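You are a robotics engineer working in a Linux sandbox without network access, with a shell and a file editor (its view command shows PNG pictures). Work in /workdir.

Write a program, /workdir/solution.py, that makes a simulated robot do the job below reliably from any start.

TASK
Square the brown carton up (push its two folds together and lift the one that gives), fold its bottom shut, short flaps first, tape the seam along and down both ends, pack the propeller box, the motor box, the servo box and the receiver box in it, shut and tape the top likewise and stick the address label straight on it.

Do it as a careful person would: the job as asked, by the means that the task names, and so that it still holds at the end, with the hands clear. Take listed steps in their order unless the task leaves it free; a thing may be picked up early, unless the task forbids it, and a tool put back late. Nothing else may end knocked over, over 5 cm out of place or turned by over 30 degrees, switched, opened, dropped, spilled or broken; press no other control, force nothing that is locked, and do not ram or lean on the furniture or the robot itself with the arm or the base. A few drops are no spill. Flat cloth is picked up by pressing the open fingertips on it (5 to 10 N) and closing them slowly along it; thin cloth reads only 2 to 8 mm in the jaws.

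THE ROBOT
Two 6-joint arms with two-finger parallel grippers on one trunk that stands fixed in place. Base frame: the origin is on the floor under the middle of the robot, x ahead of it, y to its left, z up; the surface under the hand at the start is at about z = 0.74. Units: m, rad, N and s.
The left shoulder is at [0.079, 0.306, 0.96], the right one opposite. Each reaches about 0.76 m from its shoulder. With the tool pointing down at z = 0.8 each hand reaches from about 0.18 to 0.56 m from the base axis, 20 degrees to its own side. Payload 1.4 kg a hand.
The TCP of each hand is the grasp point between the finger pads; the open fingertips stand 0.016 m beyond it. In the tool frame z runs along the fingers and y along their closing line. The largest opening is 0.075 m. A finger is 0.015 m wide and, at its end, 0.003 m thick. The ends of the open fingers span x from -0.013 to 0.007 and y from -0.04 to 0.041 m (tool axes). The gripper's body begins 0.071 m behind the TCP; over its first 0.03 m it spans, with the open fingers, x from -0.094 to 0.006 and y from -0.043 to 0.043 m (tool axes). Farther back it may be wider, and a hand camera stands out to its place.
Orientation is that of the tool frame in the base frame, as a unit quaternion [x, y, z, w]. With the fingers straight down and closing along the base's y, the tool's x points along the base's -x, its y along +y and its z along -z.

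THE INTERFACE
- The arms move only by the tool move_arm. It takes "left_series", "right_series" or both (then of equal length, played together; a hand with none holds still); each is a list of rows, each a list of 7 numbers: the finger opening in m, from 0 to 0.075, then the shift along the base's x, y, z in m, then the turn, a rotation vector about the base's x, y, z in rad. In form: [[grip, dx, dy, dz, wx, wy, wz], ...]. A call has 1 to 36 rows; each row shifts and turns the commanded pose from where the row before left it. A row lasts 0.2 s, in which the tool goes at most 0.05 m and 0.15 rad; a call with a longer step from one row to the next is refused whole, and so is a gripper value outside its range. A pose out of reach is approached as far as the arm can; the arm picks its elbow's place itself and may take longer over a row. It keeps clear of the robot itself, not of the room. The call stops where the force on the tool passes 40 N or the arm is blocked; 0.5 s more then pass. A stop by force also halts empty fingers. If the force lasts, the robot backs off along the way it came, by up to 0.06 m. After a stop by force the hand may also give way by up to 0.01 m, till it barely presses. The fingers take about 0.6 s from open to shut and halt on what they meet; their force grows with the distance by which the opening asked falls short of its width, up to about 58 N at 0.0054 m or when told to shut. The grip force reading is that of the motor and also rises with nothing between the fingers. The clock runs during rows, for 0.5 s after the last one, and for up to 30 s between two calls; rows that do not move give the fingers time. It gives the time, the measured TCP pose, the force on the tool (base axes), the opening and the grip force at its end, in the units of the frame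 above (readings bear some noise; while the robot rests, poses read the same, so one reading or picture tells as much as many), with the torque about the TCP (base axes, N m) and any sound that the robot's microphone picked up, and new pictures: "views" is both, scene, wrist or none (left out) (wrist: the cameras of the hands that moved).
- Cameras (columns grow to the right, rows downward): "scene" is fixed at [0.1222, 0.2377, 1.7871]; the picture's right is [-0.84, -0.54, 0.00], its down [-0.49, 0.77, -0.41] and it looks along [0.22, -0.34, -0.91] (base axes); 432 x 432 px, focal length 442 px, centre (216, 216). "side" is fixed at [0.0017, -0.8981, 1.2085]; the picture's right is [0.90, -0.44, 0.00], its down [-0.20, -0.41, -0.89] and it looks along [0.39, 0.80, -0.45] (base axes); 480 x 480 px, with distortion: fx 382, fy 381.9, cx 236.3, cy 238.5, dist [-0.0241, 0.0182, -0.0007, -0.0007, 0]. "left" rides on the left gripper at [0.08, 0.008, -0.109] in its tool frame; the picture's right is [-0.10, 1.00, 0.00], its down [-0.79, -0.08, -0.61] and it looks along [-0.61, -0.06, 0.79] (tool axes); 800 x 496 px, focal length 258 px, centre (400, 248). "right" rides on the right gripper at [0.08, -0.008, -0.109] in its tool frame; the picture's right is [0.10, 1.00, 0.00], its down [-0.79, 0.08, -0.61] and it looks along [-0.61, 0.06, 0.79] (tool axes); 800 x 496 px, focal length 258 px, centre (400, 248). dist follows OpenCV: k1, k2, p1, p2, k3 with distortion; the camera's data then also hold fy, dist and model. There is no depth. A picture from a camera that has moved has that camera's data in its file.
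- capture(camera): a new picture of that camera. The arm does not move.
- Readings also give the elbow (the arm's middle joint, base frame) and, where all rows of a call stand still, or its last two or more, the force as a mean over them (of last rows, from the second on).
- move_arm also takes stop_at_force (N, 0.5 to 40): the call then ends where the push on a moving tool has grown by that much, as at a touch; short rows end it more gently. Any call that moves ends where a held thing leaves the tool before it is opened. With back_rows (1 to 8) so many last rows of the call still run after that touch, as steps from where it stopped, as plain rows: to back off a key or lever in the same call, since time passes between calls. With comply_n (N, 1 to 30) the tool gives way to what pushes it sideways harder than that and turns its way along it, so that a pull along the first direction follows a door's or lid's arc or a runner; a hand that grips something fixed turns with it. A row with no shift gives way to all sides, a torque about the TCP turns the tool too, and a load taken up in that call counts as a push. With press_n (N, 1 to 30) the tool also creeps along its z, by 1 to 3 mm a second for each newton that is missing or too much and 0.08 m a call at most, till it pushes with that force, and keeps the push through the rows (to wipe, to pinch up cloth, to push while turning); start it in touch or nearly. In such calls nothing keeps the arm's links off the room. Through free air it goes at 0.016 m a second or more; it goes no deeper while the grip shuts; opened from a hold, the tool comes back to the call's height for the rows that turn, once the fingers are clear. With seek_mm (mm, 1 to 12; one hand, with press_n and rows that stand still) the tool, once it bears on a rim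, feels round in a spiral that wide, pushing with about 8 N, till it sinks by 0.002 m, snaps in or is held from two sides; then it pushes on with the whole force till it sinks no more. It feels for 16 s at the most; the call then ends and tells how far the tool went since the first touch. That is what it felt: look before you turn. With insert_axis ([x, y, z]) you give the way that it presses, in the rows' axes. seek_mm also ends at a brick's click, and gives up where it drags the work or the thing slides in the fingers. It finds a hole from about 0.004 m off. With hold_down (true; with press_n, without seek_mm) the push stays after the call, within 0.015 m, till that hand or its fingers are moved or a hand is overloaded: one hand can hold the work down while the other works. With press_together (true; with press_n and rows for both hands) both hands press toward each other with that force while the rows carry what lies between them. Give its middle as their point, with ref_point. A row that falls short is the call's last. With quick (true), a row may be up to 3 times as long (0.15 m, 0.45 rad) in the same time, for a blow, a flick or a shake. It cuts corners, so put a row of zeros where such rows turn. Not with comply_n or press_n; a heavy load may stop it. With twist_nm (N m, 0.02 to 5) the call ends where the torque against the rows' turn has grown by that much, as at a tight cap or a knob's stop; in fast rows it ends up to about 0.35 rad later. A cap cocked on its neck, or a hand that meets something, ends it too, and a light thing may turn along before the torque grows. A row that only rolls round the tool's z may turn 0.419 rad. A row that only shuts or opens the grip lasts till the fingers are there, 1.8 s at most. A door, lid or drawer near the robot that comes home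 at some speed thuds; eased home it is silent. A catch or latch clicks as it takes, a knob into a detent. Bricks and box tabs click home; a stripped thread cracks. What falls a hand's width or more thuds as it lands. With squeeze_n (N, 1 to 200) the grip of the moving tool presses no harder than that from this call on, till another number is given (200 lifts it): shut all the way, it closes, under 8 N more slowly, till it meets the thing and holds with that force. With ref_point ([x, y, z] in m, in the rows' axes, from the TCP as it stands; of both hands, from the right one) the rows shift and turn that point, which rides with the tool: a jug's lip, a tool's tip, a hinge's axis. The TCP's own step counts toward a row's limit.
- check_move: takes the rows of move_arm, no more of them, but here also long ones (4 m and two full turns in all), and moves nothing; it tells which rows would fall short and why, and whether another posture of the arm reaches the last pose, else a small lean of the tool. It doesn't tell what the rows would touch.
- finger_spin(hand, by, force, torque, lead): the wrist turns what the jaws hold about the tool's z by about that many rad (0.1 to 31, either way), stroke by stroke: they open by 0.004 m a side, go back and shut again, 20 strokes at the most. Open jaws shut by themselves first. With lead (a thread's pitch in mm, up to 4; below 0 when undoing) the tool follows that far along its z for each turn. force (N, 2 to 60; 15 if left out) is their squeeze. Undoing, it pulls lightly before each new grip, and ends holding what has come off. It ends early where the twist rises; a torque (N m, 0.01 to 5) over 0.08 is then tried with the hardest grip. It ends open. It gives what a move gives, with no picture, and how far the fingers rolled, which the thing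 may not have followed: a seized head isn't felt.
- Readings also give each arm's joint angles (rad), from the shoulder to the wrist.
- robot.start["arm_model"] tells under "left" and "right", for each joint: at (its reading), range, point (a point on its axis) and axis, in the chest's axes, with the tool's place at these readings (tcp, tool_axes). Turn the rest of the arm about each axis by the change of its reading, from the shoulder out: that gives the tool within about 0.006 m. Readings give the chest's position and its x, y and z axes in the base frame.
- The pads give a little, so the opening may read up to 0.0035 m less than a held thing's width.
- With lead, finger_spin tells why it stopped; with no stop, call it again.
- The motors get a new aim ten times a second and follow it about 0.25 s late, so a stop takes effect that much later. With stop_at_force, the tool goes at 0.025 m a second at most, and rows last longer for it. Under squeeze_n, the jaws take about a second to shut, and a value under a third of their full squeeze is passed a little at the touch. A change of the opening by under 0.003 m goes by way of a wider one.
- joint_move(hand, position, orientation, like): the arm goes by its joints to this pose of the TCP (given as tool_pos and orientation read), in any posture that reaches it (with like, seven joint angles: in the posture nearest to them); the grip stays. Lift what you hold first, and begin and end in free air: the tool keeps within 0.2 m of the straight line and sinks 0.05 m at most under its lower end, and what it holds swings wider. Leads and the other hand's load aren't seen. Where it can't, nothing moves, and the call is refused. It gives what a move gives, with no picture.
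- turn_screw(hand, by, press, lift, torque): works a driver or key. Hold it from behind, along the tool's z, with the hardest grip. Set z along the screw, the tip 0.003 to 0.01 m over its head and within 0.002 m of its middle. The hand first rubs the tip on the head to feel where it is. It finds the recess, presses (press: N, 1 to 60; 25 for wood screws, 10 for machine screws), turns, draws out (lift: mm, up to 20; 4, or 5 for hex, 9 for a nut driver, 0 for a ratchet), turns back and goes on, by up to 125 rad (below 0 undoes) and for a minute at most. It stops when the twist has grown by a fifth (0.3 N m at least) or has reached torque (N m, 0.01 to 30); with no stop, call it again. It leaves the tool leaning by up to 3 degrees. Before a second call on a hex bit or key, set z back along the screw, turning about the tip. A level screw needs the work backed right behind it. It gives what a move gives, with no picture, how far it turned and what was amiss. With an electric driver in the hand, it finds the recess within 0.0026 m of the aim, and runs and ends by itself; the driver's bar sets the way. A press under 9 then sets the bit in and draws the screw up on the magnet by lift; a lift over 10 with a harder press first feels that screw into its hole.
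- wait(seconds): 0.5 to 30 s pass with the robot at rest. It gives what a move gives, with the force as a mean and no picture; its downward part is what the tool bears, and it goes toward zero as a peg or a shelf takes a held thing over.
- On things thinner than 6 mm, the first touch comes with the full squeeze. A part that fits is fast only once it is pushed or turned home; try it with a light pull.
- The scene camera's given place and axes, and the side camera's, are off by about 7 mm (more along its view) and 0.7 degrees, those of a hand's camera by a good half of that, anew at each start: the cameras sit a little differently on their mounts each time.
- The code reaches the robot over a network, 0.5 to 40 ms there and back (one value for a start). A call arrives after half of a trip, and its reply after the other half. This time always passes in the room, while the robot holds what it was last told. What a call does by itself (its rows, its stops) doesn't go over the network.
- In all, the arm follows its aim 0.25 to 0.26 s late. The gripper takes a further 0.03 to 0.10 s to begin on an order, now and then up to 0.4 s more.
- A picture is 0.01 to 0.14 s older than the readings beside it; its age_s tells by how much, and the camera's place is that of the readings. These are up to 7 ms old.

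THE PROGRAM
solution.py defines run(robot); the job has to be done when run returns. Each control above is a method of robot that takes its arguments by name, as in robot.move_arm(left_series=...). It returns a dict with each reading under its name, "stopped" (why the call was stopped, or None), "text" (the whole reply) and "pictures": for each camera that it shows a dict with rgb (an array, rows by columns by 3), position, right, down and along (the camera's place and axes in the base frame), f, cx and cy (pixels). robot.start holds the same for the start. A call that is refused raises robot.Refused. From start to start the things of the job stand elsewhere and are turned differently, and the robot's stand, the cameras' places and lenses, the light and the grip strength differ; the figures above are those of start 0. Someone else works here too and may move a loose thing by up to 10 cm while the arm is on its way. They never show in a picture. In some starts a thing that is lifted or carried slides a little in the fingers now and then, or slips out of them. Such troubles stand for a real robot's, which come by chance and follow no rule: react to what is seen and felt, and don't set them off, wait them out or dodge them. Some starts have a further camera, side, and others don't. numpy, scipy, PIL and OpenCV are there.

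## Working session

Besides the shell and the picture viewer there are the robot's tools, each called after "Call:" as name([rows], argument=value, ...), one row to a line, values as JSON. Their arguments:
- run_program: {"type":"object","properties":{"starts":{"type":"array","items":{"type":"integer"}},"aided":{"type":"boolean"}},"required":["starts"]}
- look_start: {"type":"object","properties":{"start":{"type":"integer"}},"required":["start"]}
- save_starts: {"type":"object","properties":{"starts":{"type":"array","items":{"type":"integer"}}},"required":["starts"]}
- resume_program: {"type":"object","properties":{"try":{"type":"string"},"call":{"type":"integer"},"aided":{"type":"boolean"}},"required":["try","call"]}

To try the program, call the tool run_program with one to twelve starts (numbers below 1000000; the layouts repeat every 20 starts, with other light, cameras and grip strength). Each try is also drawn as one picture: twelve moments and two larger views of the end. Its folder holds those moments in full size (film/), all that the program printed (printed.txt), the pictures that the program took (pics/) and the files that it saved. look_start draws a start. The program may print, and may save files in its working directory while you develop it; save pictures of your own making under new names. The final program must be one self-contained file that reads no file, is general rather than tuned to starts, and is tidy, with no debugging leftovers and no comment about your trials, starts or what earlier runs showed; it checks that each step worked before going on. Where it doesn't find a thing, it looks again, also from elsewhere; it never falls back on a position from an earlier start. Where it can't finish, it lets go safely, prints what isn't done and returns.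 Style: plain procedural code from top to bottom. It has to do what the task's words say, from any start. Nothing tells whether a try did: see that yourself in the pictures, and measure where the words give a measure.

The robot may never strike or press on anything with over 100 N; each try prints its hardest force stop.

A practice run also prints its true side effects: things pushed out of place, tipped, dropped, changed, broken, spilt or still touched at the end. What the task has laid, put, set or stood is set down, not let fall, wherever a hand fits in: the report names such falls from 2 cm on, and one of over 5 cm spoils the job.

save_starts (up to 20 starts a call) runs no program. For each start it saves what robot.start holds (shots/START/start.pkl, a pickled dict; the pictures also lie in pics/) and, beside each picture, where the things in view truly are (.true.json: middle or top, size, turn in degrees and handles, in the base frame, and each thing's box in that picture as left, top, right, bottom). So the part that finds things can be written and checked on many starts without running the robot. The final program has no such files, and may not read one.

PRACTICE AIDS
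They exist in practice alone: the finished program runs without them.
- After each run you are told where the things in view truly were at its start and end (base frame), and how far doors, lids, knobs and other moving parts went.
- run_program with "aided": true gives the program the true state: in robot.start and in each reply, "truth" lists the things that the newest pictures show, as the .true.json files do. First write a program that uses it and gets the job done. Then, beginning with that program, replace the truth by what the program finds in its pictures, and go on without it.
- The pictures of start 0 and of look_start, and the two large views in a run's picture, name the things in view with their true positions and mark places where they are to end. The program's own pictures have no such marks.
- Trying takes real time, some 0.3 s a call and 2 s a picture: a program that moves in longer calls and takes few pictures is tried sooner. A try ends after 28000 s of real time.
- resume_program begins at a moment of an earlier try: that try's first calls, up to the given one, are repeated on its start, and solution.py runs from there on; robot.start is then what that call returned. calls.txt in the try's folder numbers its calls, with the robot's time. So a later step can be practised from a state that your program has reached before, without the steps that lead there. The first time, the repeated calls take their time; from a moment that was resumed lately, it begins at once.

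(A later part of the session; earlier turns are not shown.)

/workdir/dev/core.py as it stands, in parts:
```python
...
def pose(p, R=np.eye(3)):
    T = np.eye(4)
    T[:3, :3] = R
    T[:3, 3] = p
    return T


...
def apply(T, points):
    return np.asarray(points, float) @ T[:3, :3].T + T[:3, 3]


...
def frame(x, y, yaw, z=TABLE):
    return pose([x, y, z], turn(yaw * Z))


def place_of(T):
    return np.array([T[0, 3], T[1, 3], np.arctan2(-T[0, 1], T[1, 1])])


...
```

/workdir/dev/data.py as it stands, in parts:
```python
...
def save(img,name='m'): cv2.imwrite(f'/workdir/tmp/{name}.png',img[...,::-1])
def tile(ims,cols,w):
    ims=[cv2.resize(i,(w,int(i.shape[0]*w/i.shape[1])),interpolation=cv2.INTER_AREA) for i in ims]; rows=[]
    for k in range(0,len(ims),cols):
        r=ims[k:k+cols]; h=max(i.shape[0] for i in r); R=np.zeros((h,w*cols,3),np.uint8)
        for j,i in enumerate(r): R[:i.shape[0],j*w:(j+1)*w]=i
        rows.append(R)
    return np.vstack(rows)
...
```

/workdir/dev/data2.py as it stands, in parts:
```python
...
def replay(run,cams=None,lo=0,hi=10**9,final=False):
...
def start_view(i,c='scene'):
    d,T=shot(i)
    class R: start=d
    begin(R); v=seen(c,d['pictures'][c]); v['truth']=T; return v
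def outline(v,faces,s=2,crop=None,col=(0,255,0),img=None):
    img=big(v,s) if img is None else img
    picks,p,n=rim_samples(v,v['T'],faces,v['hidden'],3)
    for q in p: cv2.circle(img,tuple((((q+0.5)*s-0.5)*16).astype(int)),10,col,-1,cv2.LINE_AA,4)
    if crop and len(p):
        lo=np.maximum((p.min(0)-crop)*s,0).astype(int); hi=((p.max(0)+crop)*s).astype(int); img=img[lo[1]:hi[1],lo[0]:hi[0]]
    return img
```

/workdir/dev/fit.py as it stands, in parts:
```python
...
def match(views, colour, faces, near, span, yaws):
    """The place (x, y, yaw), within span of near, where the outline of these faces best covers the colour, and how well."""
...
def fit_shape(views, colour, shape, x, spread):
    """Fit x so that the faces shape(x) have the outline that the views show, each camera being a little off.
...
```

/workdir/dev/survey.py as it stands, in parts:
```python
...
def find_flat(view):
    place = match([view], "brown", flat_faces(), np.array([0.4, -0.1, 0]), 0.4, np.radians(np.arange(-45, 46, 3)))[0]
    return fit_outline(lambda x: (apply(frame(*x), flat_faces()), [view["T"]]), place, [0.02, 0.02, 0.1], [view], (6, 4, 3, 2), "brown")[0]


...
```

View /workdir/tmp/m.png

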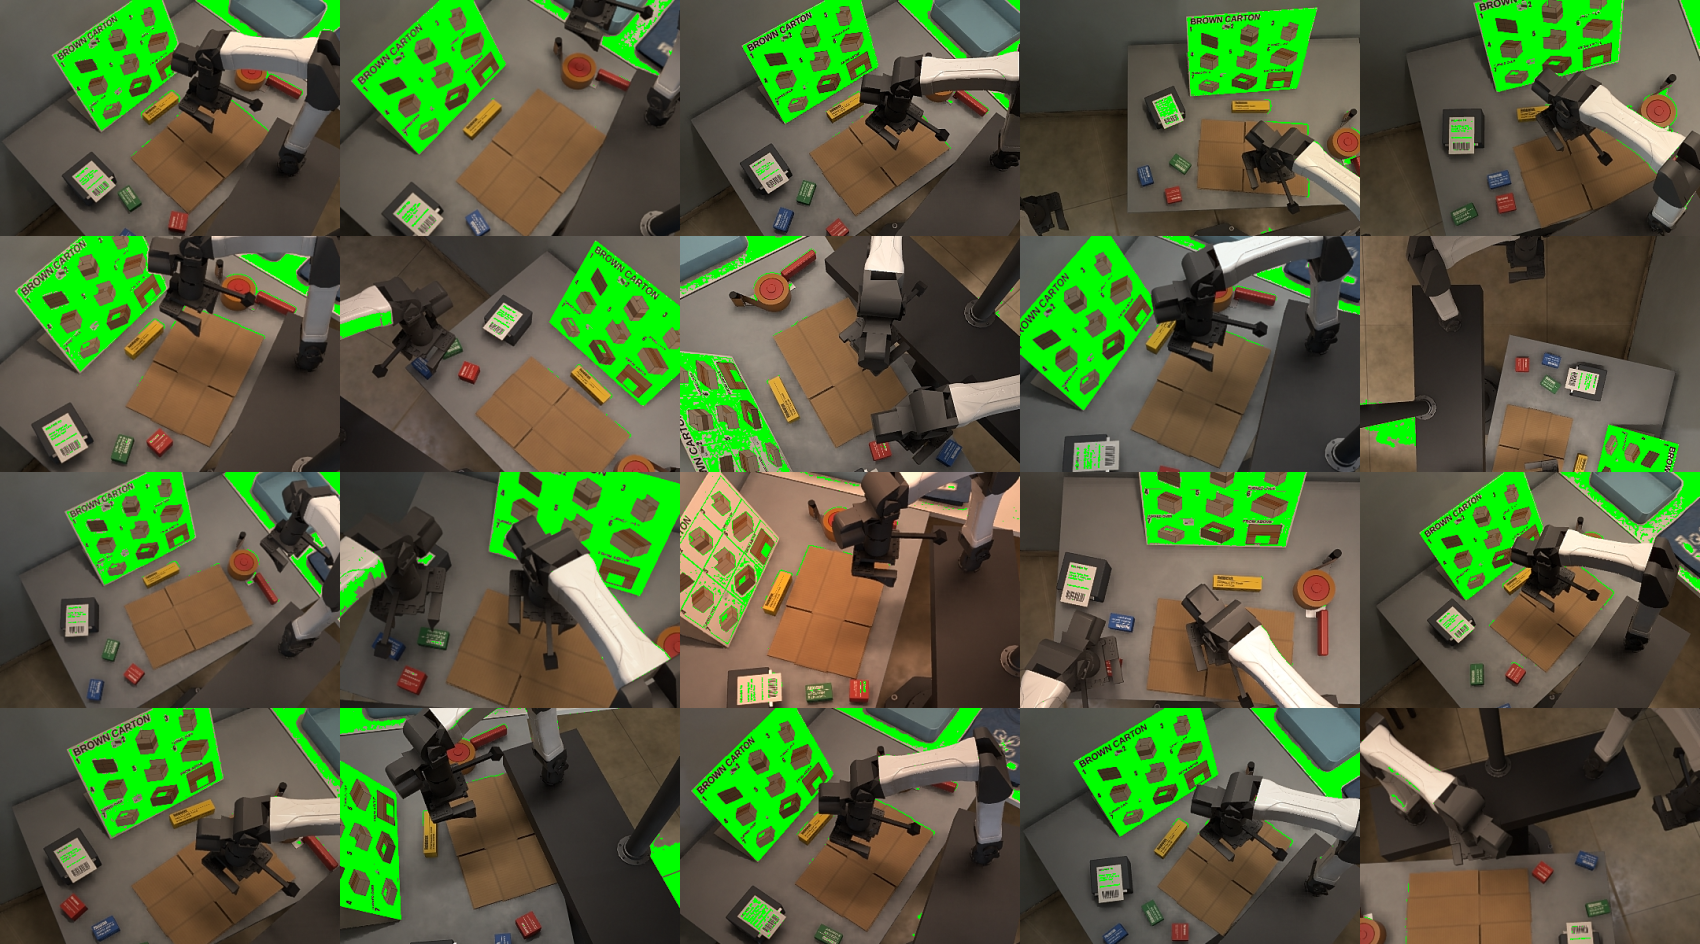

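```bash
cd /workdir/dev; cat > t_leaf.py <<'E'
from data2 import *
from see import *
def leaf(w,h,lean,z0=0.003): return np.array([[[0,-w/2,z0],[0,w/2,z0],[h*np.sin(lean),w/2,z0+h*np.cos(lean)],[h*np.sin(lean),-w/2,z0+h*np.cos(lean)]]])
def go_(V,K,free):
    p=place_of(K@pose([0.28,0,0]))
    p,sc=match(V,'white',leaf(0.41,0.05,0.4),p,0.12,p[2]+np.radians(np.arange(-30,31,3)))
    x,share,doubt=fit_shape(V,'white',lambda x:apply(frame(*x[:3]),leaf(*x[3:])),np.r_[p,0.41,0.3,0.42],[0.03,0.03,0.1,*np.multiply(free,[0.03,0.03,0.2])])
    return x,(place_of(inv(K)@frame(*p)),round(sc,2),place_of(inv(K)@frame(*x[:3])),round(np.degrees(x[2])),x[3:],round(share,2),doubt[:3])
V=list(replay(8,('left','right','scene'),2,35,True))
x,o=go_(V,frame(0.3827,-0.122,-0.2183),1); print(*o)
ims=[]
for n in range(20):
    v=start_view(n); K=frame(*find_flat(v)); x,o=go_([v],K,1); print(n,*o); ims.append(outline(v,apply(frame(*x[:3]),leaf(*x[3:])),1))
save(tile(ims,5,300))
E
python3 t_leaf.py
```

```text
[ 0.28  0.   -0.  ] 0.72 [ 0.2817 -0.0015 -0.0059] -13 [0.4221 0.3012 0.5223] 0.82 [0.0009 0.0009 0.0026]
0 [ 0.3604 -0.0582  0.0524] 0.37 [ 0.3631 -0.0659  0.0418] -11 [0.3942 0.3    0.492 ] 0.37 [0.0021 0.0032 0.0118]
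1 [ 0.3474 -0.052   0.0524] 0.32 [ 0.3534 -0.0468  0.0285] -11 [0.4125 0.3    0.4945] 0.29 [0.0019 0.0027 0.011 ]
2 [ 0.3505 -0.0407  0.0524] 0.33 [ 0.3559 -0.0338  0.0363] -10 [0.431  0.3    0.4775] 0.38 [0.0022 0.0023 0.0123]
3 [0.3322 0.0017 0.2094] 0.34 [0.3325 0.0181 0.1931] -8 [0.4054 0.3    0.4764] 0.47 [0.0021 0.003  0.0115]
4 [ 0.3782 -0.0168 -0.0524] 0.36 [ 0.3823 -0.0182 -0.0556] -11 [0.4094 0.3    0.3714] 0.47 [0.0032 0.0132 0.0102]
5 [ 0.3454 -0.0596 -0.1571] 0.39 [ 0.3468 -0.0667 -0.1489] -9 [0.4269 0.3    0.4456] 0.46 [0.0022 0.0024 0.0116]
6 [ 0.3326  0.019  -0.0524] 0.35 [ 0.3354  0.0363 -0.0203] -11 [0.4488 0.3    0.5608] 0.47 [0.0024 0.0016 0.0122]
7 [ 0.324  -0.0362  0.    ] 0.35 [ 0.3262 -0.0358  0.016 ] -12 [0.4125 0.2922 0.3544] 0.45 [0.0025 0.0059 0.0122]
8 [ 0.3279 -0.0482 -0.0524] 0.34 [ 0.3275 -0.0447 -0.0125] -10 [0.4307 0.3    0.4887] 0.36 [0.0017 0.0024 0.0086]
9 [ 0.3277 -0.0305  0.0524] 0.33 [ 0.3362 -0.0232 -0.0011] -12 [0.4216 0.2379 0.507 ] 0.7 [0.0019 0.0022 0.0045]
10 [0.3369 0.0032 0.1571] 0.36 [0.3369 0.0233 0.1365] -11 [0.4444 0.3    0.4725] 0.56 [0.0023 0.0021 0.0126]
11 [ 0.3799  0.0156 -0.4712] 0.26 [ 0.3778  0.0216 -0.4222] -42 [0.4078 0.3    0.4179] 0.16 [0.0093 0.0101 0.0113]
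12 [ 0.317 -0.059 -0.   ] 0.37 [ 0.3219 -0.0512  0.0061] -11 [0.4371 0.3    0.4986] 0.51 [0.0018 0.0023 0.01  ]
13 [0.3803 0.031  0.1047] 0.28 [0.3827 0.0369 0.1214] -10 [0.4283 0.3    0.4757] 0.47 [0.0019 0.0017 0.0092]
14 [ 0.3148  0.0034 -0.0524] 0.34 [ 0.309  -0.0245 -0.1321] -13 [0.3958 0.2611 0.4267] 0.61 [0.0039 0.0132 0.0073]
15 [ 0.3556 -0.0906 -0.0524] 0.33 [ 0.3573 -0.0979 -0.0481] -6 [0.4158 0.3    0.4953] 0.33 [0.0023 0.0109 0.0104]
16 [ 0.3397 -0.1024 -0.1571] 0.36 [ 0.3435 -0.0947 -0.1433] -11 [0.4367 0.3    0.5003] 0.45 [0.0017 0.003  0.0086]
17 [ 0.3534 -0.0493  0.0524] 0.35 [ 0.3543 -0.0422  0.0508] -10 [0.4385 0.3    0.4775] 0.36 [0.0019 0.0025 0.0099]
18 [ 0.3305 -0.0956 -0.3142] 0.33 [ 0.3409 -0.0934 -0.3252] -13 [0.4386 0.3    0.5032] 0.5 [0.0023 0.0019 0.0139]
19 [ 0.3239 -0.0364  0.    ] 0.3 [ 0.3233 -0.0157  0.0207] -11 [0.4512 0.3    0.492 ] 0.6 [0.0016 0.0019 0.0075]
```

```bash
cd /workdir; ls; ls dev; wc -l dev/*.py; ls runs | tail -15
```

```text
dev
dev_old
pics
runs
shots
solution.py
start0
tmp
L
V
__pycache__
body.py
build.py
cam.py
carry.py
clear.py
core.py
data.py
data2.py
devtools.py
dry.py
fit.py
flaps.py
handle.py
label.py
main.py
mont.py
motion.py
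off.py
old
pack.py
plan.py
rd.py
rect.py
see.py
survey.py
t_box.py
t_cal.py
t_cal3.py
t_cal4.py
t_cal5.py
t_cal6.py
t_clamp.py
t_col.py
t_flap.py
t_flat.py
t_fric.py
t_gun.py
t_gun2.py
t_gun3.py
t_gunfit.py
t_hold.py
t_lab.py
t_lay.py
t_leaf.py
t_log.py
t_long.py
t_pack.py
t_piv.py
t_pose.py
t_pose2.py
t_pose3.py
t_pose4.py
t_prop.py
t_see.py
t_short.py
t_tab.py
t_top.py
t_tum.py
t_tum2.py
t_vp.py
tape.py
tt.py
    52 dev/body.py
    21 dev/build.py
    32 dev/cam.py
   194 dev/carry.py
    39 dev/clear.py
   117 dev/core.py
    47 dev/data.py
    26 dev/data2.py
   104 dev/devtools.py
    86 dev/dry.py
   184 dev/fit.py
   117 dev/flaps.py
   189 dev/handle.py
    80 dev/label.py
   193 dev/main.py
    25 dev/mont.py
   148 dev/motion.py
     8 dev/off.py
    44 dev/pack.py
   135 dev/plan.py
    11 dev/rd.py
    25 dev/rect.py
   188 dev/see.py
   193 dev/survey.py
    11 dev/t_box.py
    41 dev/t_cal.py
    30 dev/t_cal3.py
    12 dev/t_cal4.py
    28 dev/t_cal5.py
     7 dev/t_cal6.py
    31 dev/t_clamp.py
    26 dev/t_col.py
    13 dev/t_flap.py
    11 dev/t_flat.py
    34 dev/t_fric.py
    22 dev/t_gun.py
    14 dev/t_gun2.py
    13 dev/t_gun3.py
    13 dev/t_gunfit.py
    34 dev/t_hold.py
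    13 dev/t_lab.py
    18 dev/t_lay.py
    14 dev/t_leaf.py
    14 dev/t_log.py
    22 dev/t_long.py
    13 dev/t_pack.py
    13 dev/t_piv.py
    24 dev/t_pose.py
    29 dev/t_pose2.py
    21 dev/t_pose3.py
    14 dev/t_pose4.py
    20 dev/t_prop.py
    19 dev/t_see.py
    23 dev/t_short.py
    24 dev/t_tab.py
    14 dev/t_top.py
    27 dev/t_tum.py
    21 dev/t_tum2.py
    11 dev/t_vp.py
   129 dev/tape.py
    39 dev/tt.py
  3120 total
052_start2
053_start2
054_start2
055_start2
056_start2
057_start2
058_start2
059_start2
060_start2
061_start2
062_start2
063_start2
064_start2
065_start2
066_start2
```

```bash
cd /workdir/dev; cat core.py cam.py body.py motion.py
```

```text
import numpy as np
import cv2
from scipy.spatial.transform import Rotation
from scipy.spatial import ConvexHull

TABLE = 0.74
OPEN = 0.075
HANDS = ("left", "right")
X, Y, Z = np.eye(3)
DEGREE = np.pi / 180
S = {}
DBG = [lambda *a: 0]


def unit(v):
    v = np.asarray(v, float)
    return v / np.linalg.norm(v)


def turn(vec):
    return cv2.Rodrigues(np.asarray(vec, float))[0]


def rot(axis, degrees):
    return turn(unit(axis) * np.radians(degrees))


def rotvec(R):
    return Rotation.from_matrix(R).as_rotvec()


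def pose(p, R=np.eye(3)):
    T = np.eye(4)
    T[:3, :3] = R
    T[:3, 3] = p
    return T


def inv(T):
    return pose(-T[:3, :3].T @ T[:3, 3], T[:3, :3].T)


def apply(T, points):
    return np.asarray(points, float) @ T[:3, :3].T + T[:3, 3]


def shifted(T, d):
    return pose(T[:3, 3] + d, T[:3, :3])


def frame(x, y, yaw, z=TABLE):
    return pose([x, y, z], turn(yaw * Z))


def place_of(T):
    return np.array([T[0, 3], T[1, 3], np.arctan2(-T[0, 1], T[1, 1])])


def aim(z, x):
    """Tool axes with the fingers along z and the camera side toward x."""
    z = unit(z)
    y = unit(np.cross(z, x))
    return np.column_stack([np.cross(y, z), y, z])


def blend(A, B, s):
    return pose(A[:3, 3] + s * (B[:3, 3] - A[:3, 3]), turn(s * rotvec(B[:3, :3] @ A[:3, :3].T)) @ A[:3, :3])


def apart(A, B):
    return np.linalg.norm(B[:3, 3] - A[:3, 3]), np.linalg.norm(rotvec(B[:3, :3] @ A[:3, :3].T))


BASE = {"left": np.array([0.06, 0.3, 0.96]), "right": np.array([0.06, -0.3, 0.96])}
WRIST = np.array([-0.0445, 0.0, -0.1665])
UPPER, FORE, KINK, NECK = 0.264, 0.2523, 0.2403, 0.074
LIMITS = np.array([[-2.5, 2.5], [-1.536, 2.059], [0.035, 3.054], [-1.536, 1.536], [-1.536, 1.536], [-2.059, 2.059]])


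def joints(hand, T):
    """Joint angles for a tool pose, and how far (rad) they stay from their ends; below 0 it is out of reach."""
    w = apply(T, WRIST) - BASE[hand]
    yaw = np.arctan2(w[1], w[0])
    R = turn(-yaw * Z) @ T[:3, :3]
    side = np.arcsin(np.clip(R[1, 2], -1, 1))
    pitch = np.arctan2(R[0, 2], R[2, 2])
    if pitch < -0.5:
        pitch += 2 * np.pi
    local = (turn(pitch * Y) @ turn(-side * X)).T @ R
    roll = np.arctan2(local[1, 0], local[0, 0])
    r = np.hypot(w[0], w[1]) - 0.02 - NECK * np.sin(pitch)
    h = w[2] - NECK * np.cos(pitch)
    c = (r * r + h * h - UPPER ** 2 - FORE ** 2) / (2 * UPPER * FORE)
    bend = np.arccos(np.clip(c, -1, 1))
    shoulder = np.arctan2(r, h) - np.arctan2(FORE * np.sin(bend), UPPER + FORE * np.cos(bend))
    q = np.array([yaw, shoulder, bend + KINK, pitch - shoulder - bend - KINK, side, roll])
    room = min((q - LIMITS[:, 0]).min(), (LIMITS[:, 1] - q).min(), (0.97 - c) * 2)
    return q, room


def links(hand, q):
    """Shoulder, elbow, the two wrist points and the tool pose for these joint angles."""
    Rz = turn(q[0] * Z)
    shoulder = BASE[hand] + Rz @ (0.02 * X)
    elbow = shoulder + Rz @ turn(q[1] * Y) @ (UPPER * Z)
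    first = elbow + Rz @ turn((q[1] + q[2] - KINK) * Y) @ (FORE * Z)
    R = Rz @ turn((q[1] + q[2] + q[3]) * Y)
    second = first + R @ (NECK * Z)
    R = R @ turn(-q[4] * X) @ turn(q[5] * Z)
    return shoulder, elbow, first, second, pose(second - R @ WRIST, R)


def jacobian(hand, q):
    """How the TCP's place and turn change with each joint."""
    T = links(hand, q)[-1]
    near = [links(hand, q + 1e-5 * e)[-1] for e in np.eye(6)]
    return np.column_stack([np.r_[N[:3, 3] - T[:3, 3], rotvec(N[:3, :3] @ T[:3, :3].T)] / 1e-5 for N in near])
from core import *


def view_of(picture):
    """A picture with its camera's pose as a matrix."""
    R = np.column_stack([picture["right"], picture["down"], picture["along"]])
    u, _, vt = np.linalg.svd(R)
    return dict(rgb=picture["rgb"], smooth=cv2.GaussianBlur(picture["rgb"].astype(np.float32), (0, 0), 0.6), T=pose(picture["position"], u @ vt),
                f=picture["f"], fy=picture.get("fy", picture["f"]), c=np.array([picture["cx"], picture["cy"]]) - 0.5, dist=picture.get("dist"))


def project(view, points, T=None):
    T = view["T"] if T is None else T
    p = (np.asarray(points, float) - T[:3, 3]) @ T[:3, :3]
    n = p[..., :2] / np.maximum(p[..., 2:], 0.005)
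    if view["dist"] is not None:
        r2 = np.minimum((n ** 2).sum(-1, keepdims=True), 2)
        n = n * (1 + view["dist"][0] * r2 + view["dist"][1] * r2 * r2)
    return n * [view["f"], view["fy"]] + view["c"]


def on_plane(view, pixels, height):
    n = (np.asarray(pixels, float) - view["c"]) / [view["f"], view["fy"]]
    rays = np.concatenate([n, np.ones(n.shape[:-1] + (1,))], -1) @ view["T"][:3, :3].T
    return view["T"][:3, 3] + rays * ((height - view["T"][2, 3]) / np.minimum(rays[..., 2:], -1e-3))


def sample(image, pixels):
    p = np.asarray(pixels, np.float32)
    flat = p.reshape(-1, p.shape[-2], 2) if p.ndim > 2 else p[None]
    out = cv2.remap(image, flat[..., 0], flat[..., 1], cv2.INTER_LINEAR, borderMode=cv2.BORDER_REPLICATE)
    return out.reshape(p.shape[:-1] + image.shape[2:])
from cam import *


def cuboid(lo, hi):
    return np.array([[x, y, z] for x in (lo[0], hi[0]) for y in (lo[1], hi[1]) for z in (lo[2], hi[2])], float)


def barrel(a, b, radius, n=8):
    R = aim(np.subtract(b, a), [0.31, 0.52, 0.79])
    ring = radius * np.array([np.cos(t) * R[:, 0] + np.sin(t) * R[:, 1] for t in np.arange(n) * 2 * np.pi / n])
    return np.vstack([ring + a, ring + b])


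def hand_parts(hand, opening):
    """Convex pieces of a hand, as corner points in the tool frame."""
    parts = []
    for s in (-1, 1):
        g = opening / 2
        parts.append(np.array([[x, s * (g + y), z] for x, y, z in (
            (0.006, 0, 0.016), (-0.011, 0, 0.016), (0.006, 0.003, 0.016), (-0.011, 0.003, 0.016), (0.006, 0.008, -0.008),
            (0.006, 0, -0.06), (0.006, 0.022, -0.06), (-0.05, 0, -0.045), (-0.05, 0.022, -0.06), (-0.05, 0, -0.06))]))
        parts.append(cuboid((-0.094, s * (g - 0.015), -0.067), (0.006, s * (g + 0.022), -0.056)))
    parts.append(cuboid((-0.078, -0.043, -0.093), (-0.011, 0.043, -0.064)))
    parts.append(barrel((-0.0445, 0, -0.09), (-0.0445, 0, -0.2), 0.031))
    y = 0.008 if hand == "left" else -0.008
    parts.append(barrel((0.083, y, -0.112), (0.1, y, -0.134), 0.018))
    parts.append(barrel((0.09, y, -0.125), (-0.02, 0, -0.14), 0.006, 4))
    return parts


def arm_parts(hand, T, opening):
    """Convex pieces of a whole arm in the base frame, for this tool pose."""
    q = joints(hand, T)[0]
    shoulder, elbow, first, second, _ = links(hand, q)
    across = turn(q[0] * Z) @ Y
    out = -np.cross(across, unit(second - first))
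    bent = elbow + 0.06 * np.cross(unit(first - elbow), across)
    return [apply(T, p) for p in hand_parts(hand, opening)] + [
        barrel(second + 0.03 * out, second + 0.078 * out, 0.033), barrel(first, second + 0.04 * out - 0.03 * unit(second - first), 0.03),
        barrel(first - 0.035 * across, first + 0.035 * across, 0.035), barrel(first, bent, 0.038),
        barrel(elbow, bent, 0.05), barrel(shoulder, elbow, 0.042)]


def paint(view, parts, grow=0, T=None):
    """The picture's mask of these convex pieces."""
    T = view["T"] if T is None else T
    mask = np.zeros(view["rgb"].shape[:2], np.uint8)
    for part in parts:
        part = part[(part - T[:3, 3]) @ T[:3, 2] > 0.015]
        if len(part) > 2:
            cv2.fillConvexPoly(mask, cv2.convexHull(np.clip(project(view, part, T), -4000, 4000).round().astype(np.int32)), 1)
    return cv2.dilate(mask, cv2.getStructuringElement(cv2.MORPH_ELLIPSE, (2 * grow + 1,) * 2)) if grow else mask
from cam import *

NO_LOAD = np.zeros((0, 4))
TIP = np.array([-0.0025, 0, 0.016])


class Trouble(Exception):
    """A step did not work."""


def require(condition, complaint):
    if not condition:
        raise Trouble(complaint)


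def as_read(hand, reading=None):
    r = reading or S["reading"]
    return pose(r[hand + "_tool_pos"], Rotation.from_quat(r[hand + "_orientation"]).as_matrix())


def truly(hand, T, error):
    """Where the tool is when it reads T. error holds six joint offsets and a shift."""
    return shifted(links(hand, joints(hand, T)[0] + error[:6])[-1], error[6:])


def to_read(hand, T):
    error = S["error"][hand]
    return links(hand, joints(hand, shifted(T, -error[6:]))[0] - error[:6])[-1]


def measured(hand):
    return truly(hand, as_read(hand), S["error"][hand])


def force(hand):
    return np.array(S["reading"][hand + "_force"])


def gap(hand):
    return S["reading"][hand + "_finger_gap"]


def aimed(hand):
    return truly(hand, S["sent"][hand], S["error"][hand])


def begin(robot):
    S.update(robot=robot, reading=robot.start, error={h: np.zeros(9) for h in HANDS}, grey={}, world={}, things={}, held={}, guesses=[], heard="")
    S["load"] = {h: NO_LOAD for h in HANDS}
    S["sent"] = {h: as_read(h) for h in HANDS}
    S["grip"] = {h: min(OPEN, gap(h)) for h in HANDS}
    S["mount"] = {h: inv(as_read(h)) @ view_of(robot.start["pictures"][h])["T"] for h in HANDS}
    S["mount"].update({c: view_of(p)["T"] for c, p in robot.start["pictures"].items() if c not in HANDS})


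def line(A, B, speed=0.2, spin=0.62):
    """The poses, one a row, that lead from A to B."""
    d, a = apart(A, B)
    n = max(1, int(np.ceil(max(d / (0.2 * speed), a / (0.2 * spin)) - 1e-6)))
    return [blend(A, B, (i + 1) / n) for i in range(n)]


def route(hand, stops, speed=0.2, spin=0.62):
    rows, last = [], aimed(hand)
    for T in stops:
        rows += line(last, T, speed, spin)
        last = T
    return rows


def play(paths, grips=None, **options):
    """Play one pose a row for each hand in paths."""
    n = max(len(p) for p in paths.values())
    paths = {h: list(p) + [p[-1]] * (n - len(p)) for h, p in paths.items()}
    grips = {h: np.broadcast_to((grips or {}).get(h, S["grip"][h]), n) for h in paths}
    for h, path in paths.items():
        require(min(joints(h, T)[1] for T in path) > -0.08, f"the {h} hand cannot reach that far")
    for i in range(0, n, 36):
        series = {}
        for h, path in paths.items():
            rows, last = [], S["sent"][h]
            for T, g in zip(path[i:i + 36], grips[h][i:]):
                T = to_read(h, T)
                d, a = apart(last, T)
                T = blend(last, T, min(1, 0.0499 / (d + 1e-9), 0.1499 / (a + 1e-9)))
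                rows.append([float(v) for v in (g, *(T[:3, 3] - last[:3, 3]), *rotvec(T[:3, :3] @ last[:3, :3].T))])
                last = T
            series[h + "_series"] = rows
            S["sent"][h], S["grip"][h] = last, rows[-1][0]
        S["reading"] = r = S["robot"].move_arm(**series, **options)
        S["heard"] += str(r.get("heard"))
        if r["stopped"] or "short by" in r["text"]:
            for h in paths:
                S["sent"][h] = as_read(h)
            raise Trouble(r["stopped"] or "an arm fell short")


def go(hand, *stops, grip=None, speed=0.2, spin=0.62, **options):
    play({hand: route(hand, stops, speed, spin)}, None if grip is None else {hand: grip}, **options)


def go_both(left, right, grips=None, speed=0.2, spin=0.62, **options):
    """Take both hands through their lists of poses, in step."""
    paths, last = {h: [] for h in HANDS}, {h: aimed(h) for h in HANDS}
    for pair in zip(left, right):
        n = max(len(line(last[h], T, speed, spin)) for h, T in zip(HANDS, pair))
        for h, T in zip(HANDS, pair):
            paths[h] += [blend(last[h], T, (i + 1) / n) for i in range(n)]
            last[h] = T
    play(paths, grips, **options)


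def pause(seconds):
    S["reading"] = S["robot"].wait(seconds=seconds)


def settle(goals, within=0.002, tries=3):
    """Correct what the soft joints leave short of these poses. Gives each hand's lead, the shift that its aim needs."""
    for k in range(tries):
        paths = {}
        for h, T in goals.items():
            now, A = measured(h), aimed(h)
            d, a = apart(now, T)
            if a > 0.035 and k == 0:
                paths[h] = line(A, pose(A[:3, 3] + T[:3, 3] - now[:3, 3], T[:3, :3] @ now[:3, :3].T @ A[:3, :3]))
            elif d > within:
                paths[h] = line(A, shifted(A, 0.85 * (T[:3, 3] - now[:3, 3])))
        if paths:
            play(paths)
    return {h: aimed(h)[:3, 3] - T[:3, 3] for h, T in goals.items()}


def tip(point, R):
    """The tool pose that has the fingertips' middle at this point."""
    return pose(point - R @ TIP, R)


def fingertip(T):
    return apply(T, TIP)


STIFF = np.array([250, 250, 200, 12, 14, 9])


def bearing(hand, T, push, point=TIP):
    """The aim that makes the soft arm stand at T while that point of the tool pushes with this force."""
    q = joints(hand, T)[0]
    return links(hand, q + jacobian(hand, q).T @ np.r_[push, np.cross(T[:3, :3] @ point, push)] / STIFF)[-1]
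```

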